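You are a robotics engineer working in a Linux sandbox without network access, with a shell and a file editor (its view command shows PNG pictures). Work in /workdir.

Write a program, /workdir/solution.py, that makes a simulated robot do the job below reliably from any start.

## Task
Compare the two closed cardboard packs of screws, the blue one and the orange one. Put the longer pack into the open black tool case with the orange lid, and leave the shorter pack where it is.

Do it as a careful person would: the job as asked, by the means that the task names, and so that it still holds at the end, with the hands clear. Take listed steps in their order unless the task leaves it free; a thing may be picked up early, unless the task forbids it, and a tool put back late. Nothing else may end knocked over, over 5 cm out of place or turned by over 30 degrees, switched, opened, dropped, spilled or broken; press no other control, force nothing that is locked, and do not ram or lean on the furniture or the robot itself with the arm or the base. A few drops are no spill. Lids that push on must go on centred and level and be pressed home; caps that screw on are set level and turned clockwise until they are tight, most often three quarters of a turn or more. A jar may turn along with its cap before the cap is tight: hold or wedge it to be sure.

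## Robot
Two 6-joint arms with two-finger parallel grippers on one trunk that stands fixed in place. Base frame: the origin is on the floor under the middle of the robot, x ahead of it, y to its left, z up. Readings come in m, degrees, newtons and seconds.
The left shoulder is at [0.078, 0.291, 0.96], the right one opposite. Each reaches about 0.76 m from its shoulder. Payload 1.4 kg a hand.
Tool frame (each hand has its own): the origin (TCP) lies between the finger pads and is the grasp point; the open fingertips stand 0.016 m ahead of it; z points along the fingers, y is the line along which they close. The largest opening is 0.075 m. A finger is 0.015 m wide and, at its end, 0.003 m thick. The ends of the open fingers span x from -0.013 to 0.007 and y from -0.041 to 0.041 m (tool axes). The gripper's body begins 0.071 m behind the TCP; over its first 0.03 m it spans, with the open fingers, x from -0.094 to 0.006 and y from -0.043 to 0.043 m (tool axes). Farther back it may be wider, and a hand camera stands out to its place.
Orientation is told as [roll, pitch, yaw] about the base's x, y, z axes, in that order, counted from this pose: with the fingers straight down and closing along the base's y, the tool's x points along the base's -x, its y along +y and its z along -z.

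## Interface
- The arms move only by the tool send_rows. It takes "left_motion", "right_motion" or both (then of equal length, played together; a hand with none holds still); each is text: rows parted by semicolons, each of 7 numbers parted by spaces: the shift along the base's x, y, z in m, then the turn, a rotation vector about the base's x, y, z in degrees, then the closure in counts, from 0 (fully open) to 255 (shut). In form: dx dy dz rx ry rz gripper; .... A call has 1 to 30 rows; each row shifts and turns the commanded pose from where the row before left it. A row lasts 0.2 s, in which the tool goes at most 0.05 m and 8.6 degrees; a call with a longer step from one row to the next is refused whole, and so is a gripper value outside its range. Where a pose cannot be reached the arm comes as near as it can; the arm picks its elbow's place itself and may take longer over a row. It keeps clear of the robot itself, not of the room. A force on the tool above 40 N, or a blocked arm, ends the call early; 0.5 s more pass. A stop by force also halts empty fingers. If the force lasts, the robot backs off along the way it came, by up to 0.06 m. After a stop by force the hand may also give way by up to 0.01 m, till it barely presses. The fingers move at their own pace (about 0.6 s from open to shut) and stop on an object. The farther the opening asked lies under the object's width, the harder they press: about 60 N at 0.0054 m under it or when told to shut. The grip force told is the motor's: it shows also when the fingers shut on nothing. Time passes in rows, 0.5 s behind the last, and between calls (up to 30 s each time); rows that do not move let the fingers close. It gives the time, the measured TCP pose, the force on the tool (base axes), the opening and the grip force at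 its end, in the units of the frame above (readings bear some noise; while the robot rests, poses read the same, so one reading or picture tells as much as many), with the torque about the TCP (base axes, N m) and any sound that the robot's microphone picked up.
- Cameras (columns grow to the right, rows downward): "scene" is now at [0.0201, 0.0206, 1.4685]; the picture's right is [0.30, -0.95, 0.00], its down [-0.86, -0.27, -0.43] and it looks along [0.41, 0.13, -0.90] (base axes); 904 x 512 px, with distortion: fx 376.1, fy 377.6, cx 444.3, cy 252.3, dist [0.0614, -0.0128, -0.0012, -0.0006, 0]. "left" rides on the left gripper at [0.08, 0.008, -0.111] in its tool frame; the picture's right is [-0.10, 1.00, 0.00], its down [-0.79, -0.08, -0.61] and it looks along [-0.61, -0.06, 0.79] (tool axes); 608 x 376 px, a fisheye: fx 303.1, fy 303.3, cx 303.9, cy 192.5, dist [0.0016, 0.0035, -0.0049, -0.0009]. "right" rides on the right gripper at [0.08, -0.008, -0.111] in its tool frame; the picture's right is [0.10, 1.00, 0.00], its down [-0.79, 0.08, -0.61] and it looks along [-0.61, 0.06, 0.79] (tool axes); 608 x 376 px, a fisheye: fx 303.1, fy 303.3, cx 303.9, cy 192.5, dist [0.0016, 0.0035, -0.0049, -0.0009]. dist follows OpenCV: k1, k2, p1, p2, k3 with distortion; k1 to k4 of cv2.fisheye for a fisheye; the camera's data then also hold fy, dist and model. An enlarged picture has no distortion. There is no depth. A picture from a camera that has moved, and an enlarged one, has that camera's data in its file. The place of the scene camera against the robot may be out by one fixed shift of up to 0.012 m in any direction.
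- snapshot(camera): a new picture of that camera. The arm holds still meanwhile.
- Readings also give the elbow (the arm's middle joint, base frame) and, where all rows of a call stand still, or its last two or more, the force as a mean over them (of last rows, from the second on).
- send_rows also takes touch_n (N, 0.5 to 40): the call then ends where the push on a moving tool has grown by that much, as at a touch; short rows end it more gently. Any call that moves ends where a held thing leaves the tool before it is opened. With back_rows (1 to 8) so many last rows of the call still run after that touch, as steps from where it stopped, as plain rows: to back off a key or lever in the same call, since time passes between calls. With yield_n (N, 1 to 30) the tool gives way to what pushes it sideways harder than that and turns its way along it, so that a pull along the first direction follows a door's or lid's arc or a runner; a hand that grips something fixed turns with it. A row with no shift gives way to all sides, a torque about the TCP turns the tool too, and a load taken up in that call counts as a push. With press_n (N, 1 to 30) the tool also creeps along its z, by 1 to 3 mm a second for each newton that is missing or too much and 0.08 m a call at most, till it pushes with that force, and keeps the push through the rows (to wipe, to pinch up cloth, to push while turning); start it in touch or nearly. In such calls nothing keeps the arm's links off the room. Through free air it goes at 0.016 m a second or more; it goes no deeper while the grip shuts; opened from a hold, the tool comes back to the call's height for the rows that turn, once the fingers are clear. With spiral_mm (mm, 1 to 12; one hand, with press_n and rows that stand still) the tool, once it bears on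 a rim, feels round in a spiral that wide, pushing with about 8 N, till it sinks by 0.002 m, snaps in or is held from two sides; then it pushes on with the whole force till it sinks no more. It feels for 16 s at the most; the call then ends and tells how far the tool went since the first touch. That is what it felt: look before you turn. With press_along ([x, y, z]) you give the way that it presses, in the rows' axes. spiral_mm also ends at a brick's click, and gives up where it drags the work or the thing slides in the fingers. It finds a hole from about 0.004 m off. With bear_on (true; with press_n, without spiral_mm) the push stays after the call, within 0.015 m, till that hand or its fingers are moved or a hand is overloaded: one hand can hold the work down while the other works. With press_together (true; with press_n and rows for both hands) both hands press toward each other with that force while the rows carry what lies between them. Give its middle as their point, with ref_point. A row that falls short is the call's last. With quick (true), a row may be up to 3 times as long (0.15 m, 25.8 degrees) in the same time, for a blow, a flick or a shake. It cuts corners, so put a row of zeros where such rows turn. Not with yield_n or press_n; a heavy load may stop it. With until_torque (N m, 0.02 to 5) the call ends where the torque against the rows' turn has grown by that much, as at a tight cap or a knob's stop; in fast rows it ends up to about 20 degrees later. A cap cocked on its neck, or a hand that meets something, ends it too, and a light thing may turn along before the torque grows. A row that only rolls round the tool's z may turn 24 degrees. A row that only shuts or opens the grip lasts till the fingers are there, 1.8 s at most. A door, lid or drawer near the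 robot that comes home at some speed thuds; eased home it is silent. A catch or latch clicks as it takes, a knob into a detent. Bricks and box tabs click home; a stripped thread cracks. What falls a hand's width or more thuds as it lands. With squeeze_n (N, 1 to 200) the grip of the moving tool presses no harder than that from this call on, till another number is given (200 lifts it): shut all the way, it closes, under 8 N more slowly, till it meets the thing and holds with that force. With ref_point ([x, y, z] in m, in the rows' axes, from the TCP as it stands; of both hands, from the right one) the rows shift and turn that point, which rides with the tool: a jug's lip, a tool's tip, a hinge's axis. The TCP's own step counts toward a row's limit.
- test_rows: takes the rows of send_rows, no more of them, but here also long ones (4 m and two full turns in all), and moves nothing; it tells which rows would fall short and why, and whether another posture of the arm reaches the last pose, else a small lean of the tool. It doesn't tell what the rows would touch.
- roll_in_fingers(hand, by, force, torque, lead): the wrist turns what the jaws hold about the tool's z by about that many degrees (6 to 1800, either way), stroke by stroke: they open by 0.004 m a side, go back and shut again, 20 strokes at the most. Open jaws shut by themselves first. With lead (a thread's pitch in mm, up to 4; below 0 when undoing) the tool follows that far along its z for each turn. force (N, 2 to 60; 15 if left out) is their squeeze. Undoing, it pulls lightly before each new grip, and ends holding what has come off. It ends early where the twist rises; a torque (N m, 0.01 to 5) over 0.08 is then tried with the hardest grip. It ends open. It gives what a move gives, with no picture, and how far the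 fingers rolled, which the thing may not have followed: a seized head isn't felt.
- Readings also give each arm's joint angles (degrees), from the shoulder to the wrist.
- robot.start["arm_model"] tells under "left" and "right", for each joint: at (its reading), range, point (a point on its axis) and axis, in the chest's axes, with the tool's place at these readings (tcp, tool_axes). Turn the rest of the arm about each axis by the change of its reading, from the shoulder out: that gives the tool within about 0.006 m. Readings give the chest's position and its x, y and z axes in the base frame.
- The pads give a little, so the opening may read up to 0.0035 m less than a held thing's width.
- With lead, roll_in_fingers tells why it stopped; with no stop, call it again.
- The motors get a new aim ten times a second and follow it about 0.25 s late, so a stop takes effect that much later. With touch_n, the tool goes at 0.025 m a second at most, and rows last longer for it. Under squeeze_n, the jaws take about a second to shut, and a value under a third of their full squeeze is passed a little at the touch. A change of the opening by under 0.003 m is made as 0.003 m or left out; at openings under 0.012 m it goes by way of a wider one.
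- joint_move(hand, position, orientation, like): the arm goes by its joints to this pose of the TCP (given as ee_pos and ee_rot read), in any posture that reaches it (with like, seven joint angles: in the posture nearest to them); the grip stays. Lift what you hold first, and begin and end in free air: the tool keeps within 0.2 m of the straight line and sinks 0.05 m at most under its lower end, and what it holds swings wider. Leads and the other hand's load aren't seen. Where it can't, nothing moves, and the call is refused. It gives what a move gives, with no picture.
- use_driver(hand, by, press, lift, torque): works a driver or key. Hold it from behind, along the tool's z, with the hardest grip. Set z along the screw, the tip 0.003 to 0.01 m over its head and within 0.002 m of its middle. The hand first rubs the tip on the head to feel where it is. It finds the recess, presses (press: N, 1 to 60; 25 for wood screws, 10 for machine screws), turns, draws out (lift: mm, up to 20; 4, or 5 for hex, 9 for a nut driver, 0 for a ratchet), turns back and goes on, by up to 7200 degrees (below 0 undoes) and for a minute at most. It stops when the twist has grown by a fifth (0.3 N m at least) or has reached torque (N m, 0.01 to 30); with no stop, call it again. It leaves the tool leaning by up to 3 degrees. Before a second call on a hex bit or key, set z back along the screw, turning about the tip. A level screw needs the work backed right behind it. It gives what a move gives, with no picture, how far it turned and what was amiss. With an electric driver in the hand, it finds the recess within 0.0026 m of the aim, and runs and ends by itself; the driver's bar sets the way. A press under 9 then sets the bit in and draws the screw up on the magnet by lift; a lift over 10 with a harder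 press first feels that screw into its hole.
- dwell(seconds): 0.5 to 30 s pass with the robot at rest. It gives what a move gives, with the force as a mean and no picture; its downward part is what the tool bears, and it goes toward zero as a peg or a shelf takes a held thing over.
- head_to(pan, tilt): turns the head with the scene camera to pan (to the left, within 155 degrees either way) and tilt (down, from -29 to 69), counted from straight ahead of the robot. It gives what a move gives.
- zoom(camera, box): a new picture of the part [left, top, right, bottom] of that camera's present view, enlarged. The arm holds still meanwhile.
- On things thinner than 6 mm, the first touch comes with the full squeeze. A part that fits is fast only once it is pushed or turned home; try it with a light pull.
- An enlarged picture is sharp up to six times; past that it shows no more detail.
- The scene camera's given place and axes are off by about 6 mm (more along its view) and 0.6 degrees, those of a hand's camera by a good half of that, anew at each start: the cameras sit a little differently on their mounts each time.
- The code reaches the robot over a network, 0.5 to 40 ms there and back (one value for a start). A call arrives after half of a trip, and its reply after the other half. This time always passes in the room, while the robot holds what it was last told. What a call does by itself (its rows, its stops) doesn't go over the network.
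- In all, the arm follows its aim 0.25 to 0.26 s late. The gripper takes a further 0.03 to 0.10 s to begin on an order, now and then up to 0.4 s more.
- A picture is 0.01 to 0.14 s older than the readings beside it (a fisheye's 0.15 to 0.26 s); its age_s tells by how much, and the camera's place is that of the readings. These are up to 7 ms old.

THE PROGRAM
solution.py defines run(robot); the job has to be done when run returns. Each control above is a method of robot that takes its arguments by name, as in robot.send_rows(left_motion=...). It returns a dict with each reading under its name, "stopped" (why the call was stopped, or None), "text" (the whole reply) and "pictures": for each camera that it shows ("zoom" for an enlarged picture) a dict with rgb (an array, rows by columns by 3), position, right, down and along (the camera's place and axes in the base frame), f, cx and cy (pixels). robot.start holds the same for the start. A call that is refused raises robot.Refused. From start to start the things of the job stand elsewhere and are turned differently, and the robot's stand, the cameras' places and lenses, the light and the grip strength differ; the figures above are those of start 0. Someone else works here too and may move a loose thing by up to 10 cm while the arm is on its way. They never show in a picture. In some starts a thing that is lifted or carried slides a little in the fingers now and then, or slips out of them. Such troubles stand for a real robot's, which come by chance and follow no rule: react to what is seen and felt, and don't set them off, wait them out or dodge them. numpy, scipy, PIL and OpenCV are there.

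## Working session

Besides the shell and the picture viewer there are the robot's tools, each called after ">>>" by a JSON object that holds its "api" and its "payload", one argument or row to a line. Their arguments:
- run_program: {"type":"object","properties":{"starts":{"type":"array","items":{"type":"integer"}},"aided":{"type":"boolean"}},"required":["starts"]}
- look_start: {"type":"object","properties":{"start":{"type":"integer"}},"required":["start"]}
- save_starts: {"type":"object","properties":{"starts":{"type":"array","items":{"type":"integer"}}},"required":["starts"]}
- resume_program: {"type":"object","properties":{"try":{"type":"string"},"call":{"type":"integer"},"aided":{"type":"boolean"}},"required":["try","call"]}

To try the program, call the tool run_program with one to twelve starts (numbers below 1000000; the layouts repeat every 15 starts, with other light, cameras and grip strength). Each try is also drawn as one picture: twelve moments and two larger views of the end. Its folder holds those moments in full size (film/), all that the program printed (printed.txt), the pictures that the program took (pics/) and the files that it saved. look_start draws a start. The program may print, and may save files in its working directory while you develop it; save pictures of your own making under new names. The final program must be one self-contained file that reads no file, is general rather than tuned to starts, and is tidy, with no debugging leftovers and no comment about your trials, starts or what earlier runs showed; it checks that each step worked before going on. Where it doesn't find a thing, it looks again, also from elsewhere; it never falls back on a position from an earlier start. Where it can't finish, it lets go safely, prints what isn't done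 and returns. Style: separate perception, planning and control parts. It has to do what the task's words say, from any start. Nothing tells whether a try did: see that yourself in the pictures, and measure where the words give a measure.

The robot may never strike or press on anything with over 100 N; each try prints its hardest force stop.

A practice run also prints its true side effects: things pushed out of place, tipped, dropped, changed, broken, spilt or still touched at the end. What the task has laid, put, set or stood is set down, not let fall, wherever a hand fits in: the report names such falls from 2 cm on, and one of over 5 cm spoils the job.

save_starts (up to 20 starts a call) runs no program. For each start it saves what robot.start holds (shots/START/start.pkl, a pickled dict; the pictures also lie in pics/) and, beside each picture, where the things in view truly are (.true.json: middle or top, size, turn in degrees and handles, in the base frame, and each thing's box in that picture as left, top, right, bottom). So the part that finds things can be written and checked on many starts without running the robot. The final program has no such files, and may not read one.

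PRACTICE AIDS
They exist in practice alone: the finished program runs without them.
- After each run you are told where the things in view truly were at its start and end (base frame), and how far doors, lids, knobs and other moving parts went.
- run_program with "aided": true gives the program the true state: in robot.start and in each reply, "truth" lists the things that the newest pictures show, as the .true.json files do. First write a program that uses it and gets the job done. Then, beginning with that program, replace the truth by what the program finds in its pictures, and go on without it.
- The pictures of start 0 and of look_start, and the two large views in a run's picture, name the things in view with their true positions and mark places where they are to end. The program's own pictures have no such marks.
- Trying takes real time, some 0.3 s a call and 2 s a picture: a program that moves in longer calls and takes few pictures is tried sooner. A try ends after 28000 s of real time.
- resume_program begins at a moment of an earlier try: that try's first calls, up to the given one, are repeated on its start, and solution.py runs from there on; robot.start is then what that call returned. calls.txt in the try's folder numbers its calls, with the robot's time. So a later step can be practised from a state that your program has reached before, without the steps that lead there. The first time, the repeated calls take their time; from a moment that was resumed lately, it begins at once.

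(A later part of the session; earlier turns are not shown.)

>>> {"api": "run_program", "payload": {
  "starts": [4002,4003,4004,4005,4006,4007,4008,4009,4010,4011,4012,4013]
}}

```text
start 4002: the program ran to its end; ended at 102 s after 65 calls; force stops 0; side effects: none; picture: runs/042_start4002/film.png
truly, at the start (base frame, m): screw box middle [0.331, 0.277, 0.497], turned -45.0 degrees; open tool case middle [0.596, 0.14, 0.515], turned 134.0 degrees; open tool case lid middle [0.469, 0.011, 0.686], turned to 100.0 degrees (shut 0.0, open 100.0); screw box middle [0.423, 0.369, 0.493], turned -45.0 degrees; raw-edged shelf middle [0.373, 0.32, 0.459], turned 45.0 degrees; open tool case right catch middle [0.602, 0.322, 0.54], turned to 100.0 degrees (shut 0.0, open 100.0)
truly, at the end (base frame, m): screw box middle [0.585, 0.124, 0.484], turned -49.0 degrees; open tool case middle [0.596, 0.14, 0.515], turned 134.0 degrees
truly, parts that move: open tool case lid turns from 0 (shut) to 100 (open) degrees: 100 at the start, 100 to 100 on the way, 100 at the end; open tool case right catch turns from 0 (shut) to 100 (open) degrees: 100 at the start, 100 to 100 on the way, 100 at the end; open tool case left catch turns from 0 (shut) to 100 (open) degrees: 100 at the start, 100 to 100 on the way, 100 at the end
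Lengths: blue 85 mm, orange 102 mm
Done: the orange pack is the longer one and lies in the case.

start 4003: the program ran to its end; ended at 103 s after 63 calls; force stops 0; side effects: none; picture: runs/042_start4003/film.png
truly, at the start (base frame, m): screw box middle [0.495, 0.269, 0.497], turned -45.0 degrees; open tool case middle [0.705, 0.067, 0.515], turned 134.0 degrees; open tool case lid middle [0.58, -0.063, 0.686], turned to 100.0 degrees (shut 0.0, open 100.0); raw-edged shelf middle [0.537, 0.311, 0.459], turned 45.0 degrees; screw box middle [0.587, 0.361, 0.493], turned -45.0 degrees
truly, at the end (base frame, m): screw box middle [0.589, 0.13, 0.484], turned -44.0 degrees; open tool case middle [0.705, 0.067, 0.515], turned 134.0 degrees
truly, parts that move: open tool case lid turns from 0 (shut) to 100 (open) degrees: 100 at the start, 100 to 100 on the way, 100 at the end; open tool case right catch turns from 0 (shut) to 100 (open) degrees: 100 at the start, 100 to 100 on the way, 100 at the end; open tool case left catch turns from 0 (shut) to 100 (open) degrees: 100 at the start, 100 to 100 on the way, 100 at the end
Lengths: blue 86 mm, orange 103 mm
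Done: the orange pack is the longer one and lies in the case.

start 4004: the program ran to its end; ended at 182 s after 101 calls; force stops 0; side effects: none; picture: runs/042_start4004/film.png
truly, at the start (base frame, m): screw box middle [0.327, 0.281, 0.497], turned -45.0 degrees; open tool case middle [0.543, 0.088, 0.515], turned -45.0 degrees; open tool case left catch middle [0.361, 0.086, 0.54], turned to 100.0 degrees (shut 0.0, open 100.0); screw box middle [0.419, 0.373, 0.493], turned -45.0 degrees; open tool case lid middle [0.667, 0.219, 0.686], turned to 100.0 degrees (shut 0.0, open 100.0); raw-edged shelf middle [0.369, 0.324, 0.459], turned 45.0 degrees; open tool case right catch middle [0.542, -0.095, 0.54], turned to 100.0 degrees (shut 0.0, open 100.0)
truly, at the end (base frame, m): screw box middle [0.552, 0.099, 0.484], turned -42.0 degrees; open tool case middle [0.543, 0.088, 0.515], turned -45.0 degrees
truly, parts that move: open tool case left catch turns from 0 (shut) to 100 (open) degrees: 100 at the start, 100 to 100 on the way, 100 at the end; open tool case lid turns from 0 (shut) to 100 (open) degrees: 100 at the start, 100 to 100 on the way, 100 at the end; open tool case right catch turns from 0 (shut) to 100 (open) degrees: 100 at the start, 100 to 100 on the way, 100 at the end
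Lengths: blue 85 mm, orange 101 mm
Setback: the pack slid in the fingers
Done: the orange pack is the longer one and lies in the case.

start 4005: the program ran to its end; ended at 249 s after 119 calls; force stops 0; side effects: none; picture: runs/042_start4005/film.png
truly, at the start (base frame, m): screw box middle [0.449, 0.152, 0.497], turned -45.0 degrees; open tool case middle [0.727, -0.104, 0.515], turned 155.0 degrees; open tool case lid middle [0.657, -0.27, 0.686], turned to 100.0 degrees (shut 0.0, open 100.0); screw box middle [0.541, 0.244, 0.493], turned -45.0 degrees; raw-edged shelf middle [0.491, 0.194, 0.459], turned 45.0 degrees; open tool case right catch middle [0.665, 0.068, 0.54], turned to 100.0 degrees (shut 0.0, open 100.0)
truly, at the end (base frame, m): screw box middle [0.585, -0.091, 0.484], turned -15.0 degrees; open tool case middle [0.727, -0.104, 0.515], turned 155.0 degrees; open tool case lid middle [0.657, -0.27, 0.686], turned to 100.0 degrees (shut 0.0, open 100.0)
truly, parts that move: open tool case lid turns from 0 (shut) to 100 (open) degrees: 100 at the start, 100 to 100 on the way, 100 at the end; open tool case right catch turns from 0 (shut) to 100 (open) degrees: 100 at the start, 100 to 100 on the way, 100 at the end; open tool case left catch turns from 0 (shut) to 100 (open) degrees: 100 at the start, 100 to 100 on the way, 100 at the end
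Lengths: blue 86 mm, orange 103 mm
Setback: the pack has moved
Done: the orange pack is the longer one and lies in the case.

start 4006: the program ran to its end; ended at 95 s after 61 calls; force stops 0; side effects: none; picture: runs/042_start4006/film.png
truly, at the start (base frame, m): screw box middle [0.326, 0.211, 0.497], turned -45.0 degrees; open tool case middle [0.644, 0.022, 0.515], turned 149.0 degrees; open tool case lid middle [0.557, -0.136, 0.686], turned to 100.0 degrees (shut 0.0, open 100.0); screw box middle [0.418, 0.303, 0.493], turned -45.0 degrees; open tool case right catch middle [0.6, 0.199, 0.54], turned to 100.0 degrees (shut 0.0, open 100.0); raw-edged shelf middle [0.368, 0.254, 0.459], turned 45.0 degrees
truly, at the end (base frame, m): screw box middle [0.519, 0.05, 0.484], turned -32.0 degrees; open tool case middle [0.644, 0.022, 0.515], turned 149.0 degrees
truly, parts that move: open tool case lid turns from 0 (shut) to 100 (open) degrees: 100 at the start, 100 to 100 on the way, 100 at the end; open tool case right catch turns from 0 (shut) to 100 (open) degrees: 100 at the start, 100 to 100 on the way, 100 at the end; open tool case left catch turns from 0 (shut) to 100 (open) degrees: 100 at the start, 100 to 100 on the way, 100 at the end
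Lengths: blue 86 mm, orange 103 mm
Done: the orange pack is the longer one and lies in the case.

start 4007: the program ran to its end; ended at 109 s after 62 calls; force stops 0; side effects: none; picture: runs/042_start4007/film.png
truly, at the start (base frame, m): screw box middle [0.46, 0.148, 0.497], turned -45.0 degrees; open tool case middle [0.665, -0.035, 0.515], turned -46.0 degrees; open tool case left catch middle [0.483, -0.034, 0.54], turned to 100.0 degrees (shut 0.0, open 100.0); screw box middle [0.552, 0.24, 0.493], turned -45.0 degrees; raw-edged shelf middle [0.502, 0.191, 0.459], turned 45.0 degrees; open tool case right catch middle [0.662, -0.217, 0.54], turned to 100.0 degrees (shut 0.0, open 100.0); open tool case lid middle [0.79, 0.096, 0.686], turned to 100.0 degrees (shut 0.0, open 100.0)
truly, at the end (base frame, m): screw box middle [0.579, 0.064, 0.484], turned -44.0 degrees; open tool case middle [0.665, -0.035, 0.515], turned -46.0 degrees
truly, parts that move: open tool case left catch turns from 0 (shut) to 100 (open) degrees: 100 at the start, 100 to 100 on the way, 100 at the end; open tool case right catch turns from 0 (shut) to 100 (open) degrees: 100 at the start, 100 to 100 on the way, 100 at the end; open tool case lid turns from 0 (shut) to 100 (open) degrees: 100 at the start, 100 to 100 on the way, 100 at the end
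Lengths: blue 84 mm, orange 102 mm
Done: the orange pack is the longer one and lies in the case.

start 4008: the program ran to its end; ended at 106 s after 60 calls; force stops 0; side effects: none; picture: runs/042_start4008/film.png
truly, at the start (base frame, m): screw box middle [0.372, 0.165, 0.497], turned -45.0 degrees; open tool case middle [0.673, -0.052, 0.515], turned -54.0 degrees; open tool case left catch middle [0.493, -0.026, 0.54], turned to 100.0 degrees (shut 0.0, open 100.0); screw box middle [0.464, 0.257, 0.493], turned -45.0 degrees; raw-edged shelf middle [0.414, 0.208, 0.459], turned 45.0 degrees; open tool case right catch middle [0.644, -0.232, 0.54], turned to 100.0 degrees (shut 0.0, open 100.0); open tool case lid middle [0.816, 0.058, 0.686], turned to 100.0 degrees (shut 0.0, open 100.0)
truly, at the end (base frame, m): screw box middle [0.599, 0.048, 0.484], turned -44.0 degrees; open tool case middle [0.673, -0.052, 0.515], turned -54.0 degrees
truly, parts that move: open tool case left catch turns from 0 (shut) to 100 (open) degrees: 100 at the start, 100 to 100 on the way, 100 at the end; open tool case right catch turns from 0 (shut) to 100 (open) degrees: 100 at the start, 100 to 100 on the way, 100 at the end; open tool case lid turns from 0 (shut) to 100 (open) degrees: 100 at the start, 100 to 100 on the way, 100 at the end
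Lengths: blue 85 mm, orange 103 mm
Done: the orange pack is the longer one and lies in the case.

start 4009: the program ran to its end; ended at 98 s after 61 calls; force stops 0; side effects: none; picture: runs/042_start4009/film.png
truly, at the start (base frame, m): screw box middle [0.389, 0.29, 0.497], turned -45.0 degrees; open tool case middle [0.697, 0.106, 0.515], turned -50.0 degrees; screw box middle [0.481, 0.382, 0.493], turned -45.0 degrees; raw-edged shelf middle [0.431, 0.332, 0.459], turned 45.0 degrees; open tool case left catch middle [0.515, 0.119, 0.54], turned to 100.0 degrees (shut 0.0, open 100.0)
truly, at the end (base frame, m): screw box middle [0.619, 0.208, 0.484], turned -49.0 degrees; open tool case middle [0.697, 0.106, 0.515], turned -50.0 degrees
truly, parts that move: open tool case left catch turns from 0 (shut) to 100 (open) degrees: 100 at the start, 100 to 100 on the way, 100 at the end; open tool case lid turns from 0 (shut) to 100 (open) degrees: 100 at the start, 100 to 100 on the way, 100 at the end; open tool case right catch turns from 0 (shut) to 100 (open) degrees: 100 at the start, 100 to 100 on the way, 100 at the end
Lengths: blue 85 mm, orange 102 mm
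Done: the orange pack is the longer one and lies in the case.

start 4010: the program ran to its end; ended at 101 s after 62 calls; force stops 0; side effects: none; picture: runs/042_start4010/film.png
truly, at the start (base frame, m): screw box middle [0.398, 0.21, 0.497], turned -45.0 degrees; open tool case middle [0.694, 0.051, 0.515], turned -44.0 degrees; open tool case left catch middle [0.512, 0.045, 0.54], turned to 100.0 degrees (shut 0.0, open 100.0); screw box middle [0.49, 0.302, 0.493], turned -45.0 degrees; raw-edged shelf middle [0.441, 0.252, 0.459], turned 45.0 degrees; open tool case right catch middle [0.697, -0.131, 0.54], turned to 100.0 degrees (shut 0.0, open 100.0)
truly, at the end (base frame, m): screw box middle [0.607, 0.134, 0.484], turned -44.0 degrees; open tool case middle [0.694, 0.051, 0.515], turned -44.0 degrees
truly, parts that move: open tool case left catch turns from 0 (shut) to 100 (open) degrees: 100 at the start, 100 to 100 on the way, 100 at the end; open tool case right catch turns from 0 (shut) to 100 (open) degrees: 100 at the start, 100 to 100 on the way, 100 at the end; open tool case lid turns from 0 (shut) to 100 (open) degrees: 100 at the start, 100 to 100 on the way, 100 at the end
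Lengths: blue 85 mm, orange 102 mm
Done: the orange pack is the longer one and lies in the case.

start 4011: the program ran to its end; ended at 148 s after 88 calls; force stops 0; side effects: none; picture: runs/042_start4011/film.png
truly, at the start (base frame, m): screw box middle [0.441, 0.214, 0.497], turned -45.0 degrees; open tool case middle [0.657, 0.02, 0.515], turned -45.0 degrees; screw box middle [0.532, 0.306, 0.493], turned -45.0 degrees; raw-edged shelf middle [0.483, 0.257, 0.459], turned 45.0 degrees; open tool case left catch middle [0.474, 0.019, 0.54], turned to 100.0 degrees (shut 0.0, open 100.0)
truly, at the end (base frame, m): screw box middle [0.571, 0.115, 0.484], turned -46.0 degrees; open tool case middle [0.657, 0.02, 0.515], turned -45.0 degrees
truly, parts that move: open tool case left catch turns from 0 (shut) to 100 (open) degrees: 100 at the start, 100 to 100 on the way, 100 at the end; open tool case lid turns from 0 (shut) to 100 (open) degrees: 100 at the start, 100 to 100 on the way, 100 at the end; open tool case right catch turns from 0 (shut) to 100 (open) degrees: 100 at the start, 100 to 100 on the way, 100 at the end
Lengths: blue 85 mm, orange 102 mm
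Setback: the left arm stopped in row 6 (left hand): the held thing left the tool; the commanded pose is now the measured one
Done: the orange pack is the longer one and lies in the case.

start 4012: the program ran to its end; ended at 110 s after 62 calls; force stops 0; side effects: none; picture: runs/042_start4012/film.png
truly, at the start (base frame, m): screw box middle [0.295, 0.313, 0.497], turned -45.0 degrees; open tool case middle [0.553, 0.132, 0.515], turned 131.0 degrees; open tool case lid middle [0.42, 0.009, 0.686], turned to 100.0 degrees (shut 0.0, open 100.0); screw box middle [0.387, 0.405, 0.493], turned -45.0 degrees; raw-edged shelf middle [0.338, 0.355, 0.459], turned 45.0 degrees; open tool case right catch middle [0.566, 0.314, 0.54], turned to 100.0 degrees (shut 0.0, open 100.0)
truly, at the end (base frame, m): screw box middle [0.526, 0.121, 0.484], turned -46.0 degrees; open tool case middle [0.553, 0.132, 0.515], turned 131.0 degrees
truly, parts that move: open tool case lid turns from 0 (shut) to 100 (open) degrees: 100 at the start, 100 to 100 on the way, 100 at the end; open tool case right catch turns from 0 (shut) to 100 (open) degrees: 100 at the start, 100 to 100 on the way, 100 at the end; open tool case left catch turns from 0 (shut) to 100 (open) degrees: 100 at the start, 100 to 100 on the way, 100 at the end
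Lengths: blue 86 mm, orange 103 mm
Done: the orange pack is the longer one and lies in the case.

start 4013: the program ran to its end; ended at 212 s after 106 calls; force stops 0; side effects: none; picture: runs/042_start4013/film.png
truly, at the start (base frame, m): screw box middle [0.491, 0.046, 0.497], turned -45.0 degrees; open tool case middle [0.728, -0.116, 0.515], turned 52.0 degrees; open tool case lid middle [0.582, -0.01, 0.686], turned to 100.0 degrees (shut 0.0, open 100.0); screw box middle [0.583, 0.138, 0.493], turned -45.0 degrees
truly, at the end (base frame, m): screw box middle [0.61, -0.2, 0.484], turned 53.0 degrees; open tool case middle [0.728, -0.116, 0.515], turned 52.0 degrees
truly, parts that move: open tool case lid turns from 0 (shut) to 100 (open) degrees: 100 at the start, 100 to 100 on the way, 100 at the end; open tool case left catch turns from 0 (shut) to 100 (open) degrees: 100 at the start, 100 to 100 on the way, 100 at the end; open tool case right catch turns from 0 (shut) to 100 (open) degrees: 100 at the start, 100 to 100 on the way, 100 at the end
Lengths: blue 87 mm, orange 104 mm
Done: the orange pack is the longer one and lies in the case.
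```

```bash
cd /workdir; cmp solution.py dev/final_v5.py && cmp solution.py runs/042_start4013/solution.py && echo same; for s in 4004 4005 4011; do echo $s; cat runs/042_start$s/printed.txt; done
```

```text
same
4004
Lengths: blue 85 mm, orange 101 mm
Setback: the pack slid in the fingers
Done: the orange pack is the longer one and lies in the case.
4005
Lengths: blue 86 mm, orange 103 mm
Setback: the pack has moved
Done: the orange pack is the longer one and lies in the case.
4011
Lengths: blue 85 mm, orange 102 mm
Setback: the left arm stopped in row 6 (left hand): the held thing left the tool; the commanded pose is now the measured one
Done: the orange pack is the longer one and lies in the case.
```

View /workdir/runs/042_start4011/film.png

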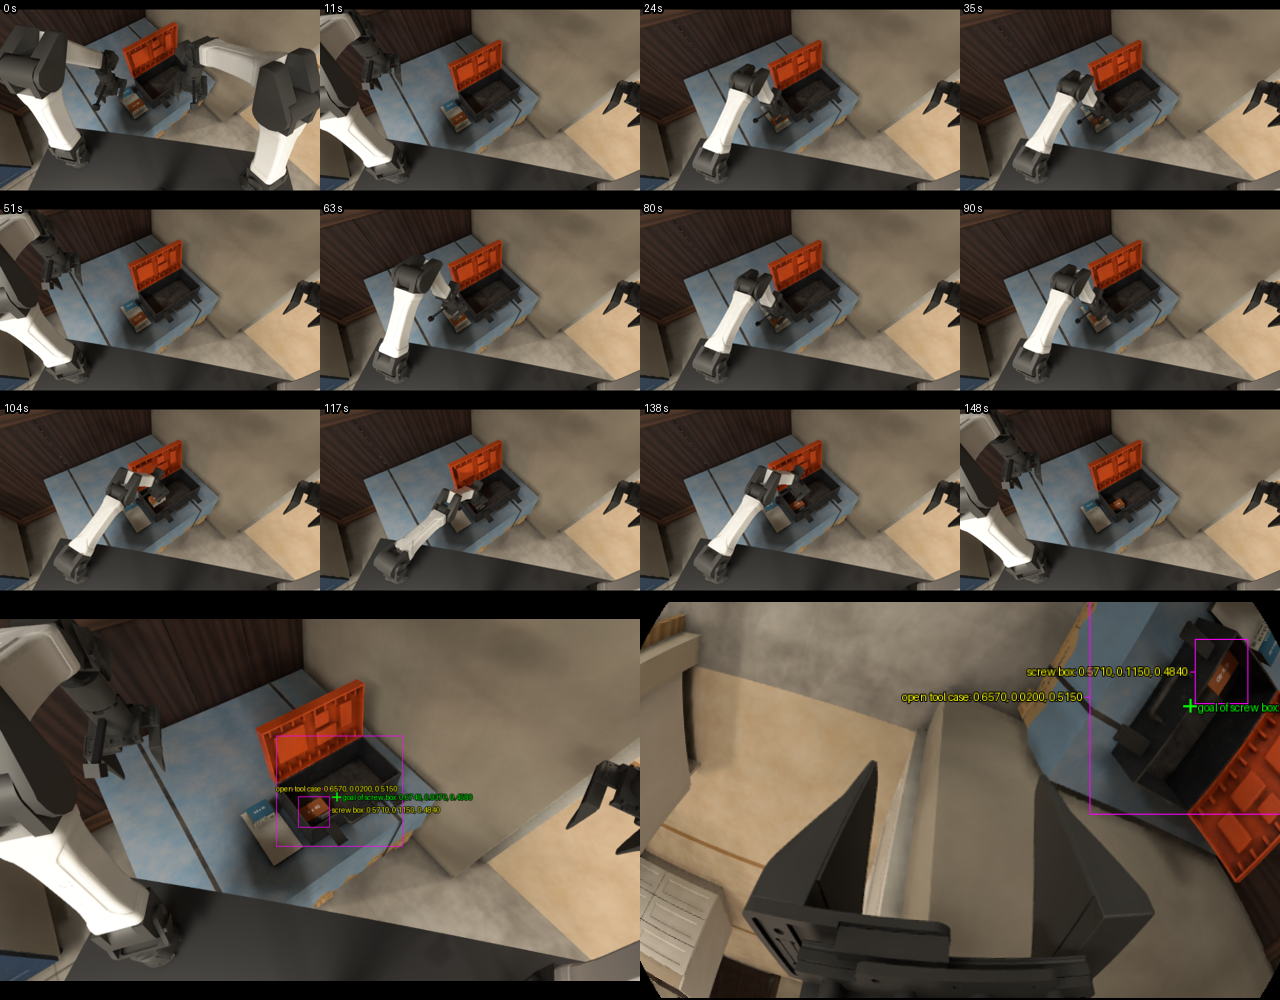

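View /workdir/runs/042_start4005/film.png

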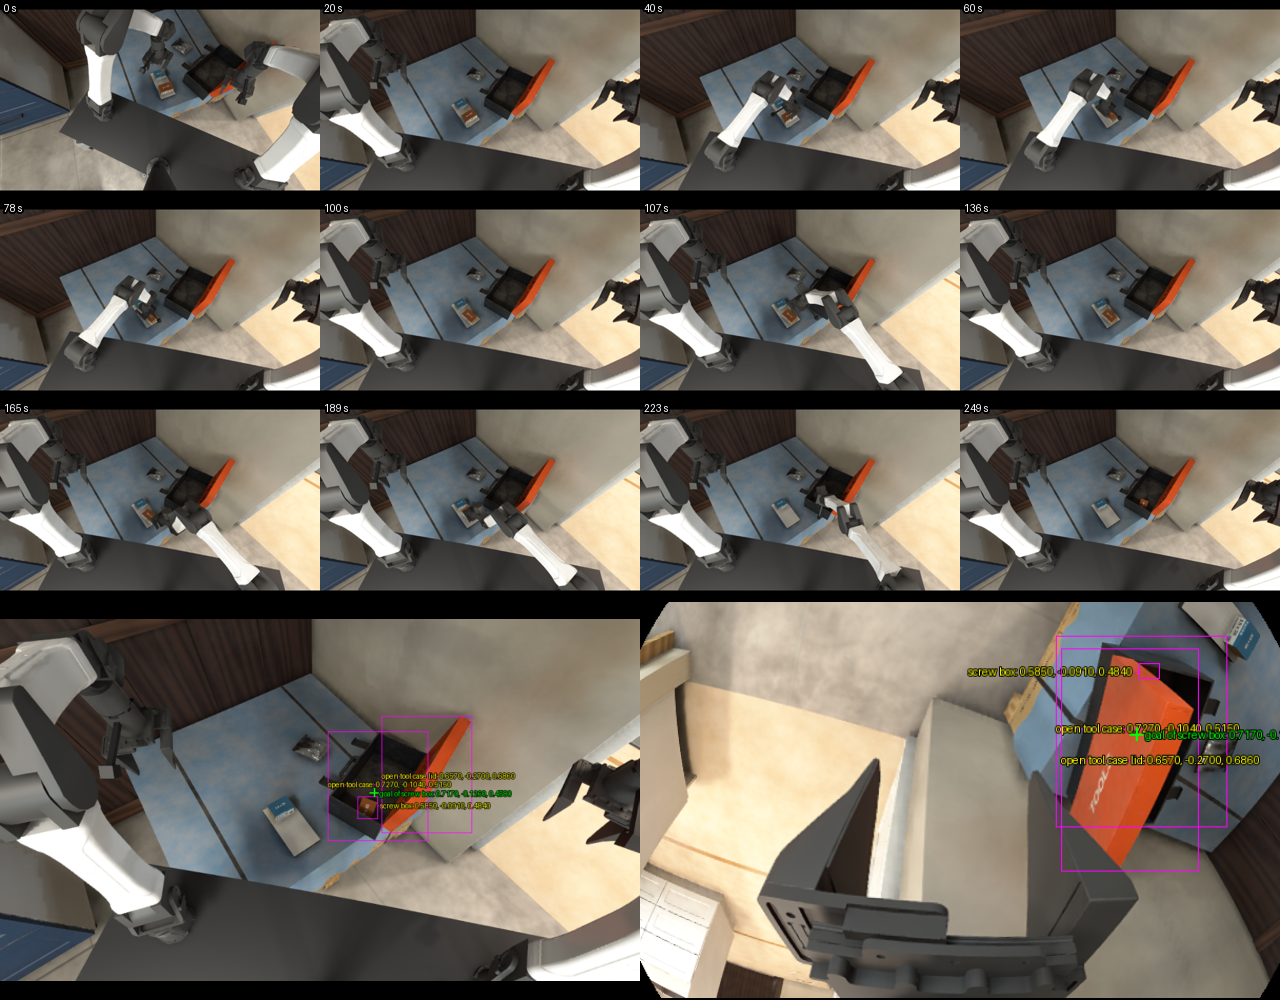

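>>> {"api": "run_program", "payload": {
  "starts": [4014,4015,4016]
}}

```text
start 4014: the program ran to its end; ended at 122 s after 66 calls; force stops 0; side effects: none; picture: runs/043_start4014/film.png
truly, at the start (base frame, m): screw box middle [0.37, 0.309, 0.497], turned -45.0 degrees; open tool case middle [0.627, 0.112, 0.515], turned -24.0 degrees; open tool case left catch middle [0.458, 0.045, 0.54], turned to 100.0 degrees (shut 0.0, open 100.0); screw box middle [0.462, 0.401, 0.493], turned -45.0 degrees; open tool case lid middle [0.696, 0.279, 0.686], turned to 100.0 degrees (shut 0.0, open 100.0); raw-edged shelf middle [0.412, 0.351, 0.459], turned 45.0 degrees
truly, at the end (base frame, m): screw box middle [0.621, 0.146, 0.484], turned 10.0 degrees; open tool case middle [0.627, 0.112, 0.515], turned -24.0 degrees
truly, parts that move: open tool case left catch turns from 0 (shut) to 100 (open) degrees: 100 at the start, 100 to 100 on the way, 100 at the end; open tool case lid turns from 0 (shut) to 100 (open) degrees: 100 at the start, 100 to 100 on the way, 100 at the end; open tool case right catch turns from 0 (shut) to 100 (open) degrees: 100 at the start, 100 to 100 on the way, 100 at the end
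Lengths: blue 85 mm, orange 101 mm
Done: the orange pack is the longer one and lies in the case.

start 4015: the program ran to its end; ended at 105 s after 63 calls; force stops 0; side effects: none; picture: runs/043_start4015/film.png
truly, at the start (base frame, m): screw box middle [0.296, 0.242, 0.497], turned -45.0 degrees; open tool case middle [0.56, 0.061, 0.515], turned -34.0 degrees; open tool case left catch middle [0.381, 0.026, 0.54], turned to 100.0 degrees (shut 0.0, open 100.0); open tool case lid middle [0.658, 0.213, 0.686], turned to 100.0 degrees (shut 0.0, open 100.0); screw box middle [0.387, 0.334, 0.493], turned -45.0 degrees; raw-edged shelf middle [0.338, 0.284, 0.459], turned 45.0 degrees
truly, at the end (base frame, m): screw box middle [0.483, 0.112, 0.484], turned 56.0 degrees; open tool case middle [0.56, 0.061, 0.515], turned -34.0 degrees
truly, parts that move: open tool case left catch turns from 0 (shut) to 100 (open) degrees: 100 at the start, 100 to 100 on the way, 100 at the end; open tool case lid turns from 0 (shut) to 100 (open) degrees: 100 at the start, 100 to 100 on the way, 100 at the end; open tool case right catch turns from 0 (shut) to 100 (open) degrees: 100 at the start, 100 to 100 on the way, 100 at the end
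Lengths: blue 85 mm, orange 102 mm
Done: the orange pack is the longer one and lies in the case.

start 4016: the program ran to its end; ended at 102 s after 61 calls; force stops 0; side effects: none; picture: runs/043_start4016/film.png
truly, at the start (base frame, m): screw box middle [0.359, 0.249, 0.497], turned -45.0 degrees; open tool case middle [0.61, 0.058, 0.515], turned -39.0 degrees; open tool case left catch middle [0.429, 0.036, 0.54], turned to 100.0 degrees (shut 0.0, open 100.0); open tool case right catch middle [0.629, -0.124, 0.54], turned to 100.0 degrees (shut 0.0, open 100.0); screw box middle [0.451, 0.341, 0.493], turned -45.0 degrees; open tool case lid middle [0.719, 0.202, 0.686], turned to 100.0 degrees (shut 0.0, open 100.0); raw-edged shelf middle [0.402, 0.291, 0.459], turned 45.0 degrees
truly, at the end (base frame, m): screw box middle [0.508, 0.14, 0.484], turned -38.0 degrees; open tool case middle [0.61, 0.058, 0.515], turned -39.0 degrees
truly, parts that move: open tool case left catch turns from 0 (shut) to 100 (open) degrees: 100 at the start, 100 to 100 on the way, 100 at the end; open tool case right catch turns from 0 (shut) to 100 (open) degrees: 100 at the start, 100 to 100 on the way, 100 at the end; open tool case lid turns from 0 (shut) to 100 (open) degrees: 100 at the start, 100 to 100 on the way, 100 at the end
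Lengths: blue 85 mm, orange 102 mm
Done: the orange pack is the longer one and lies in the case.
```

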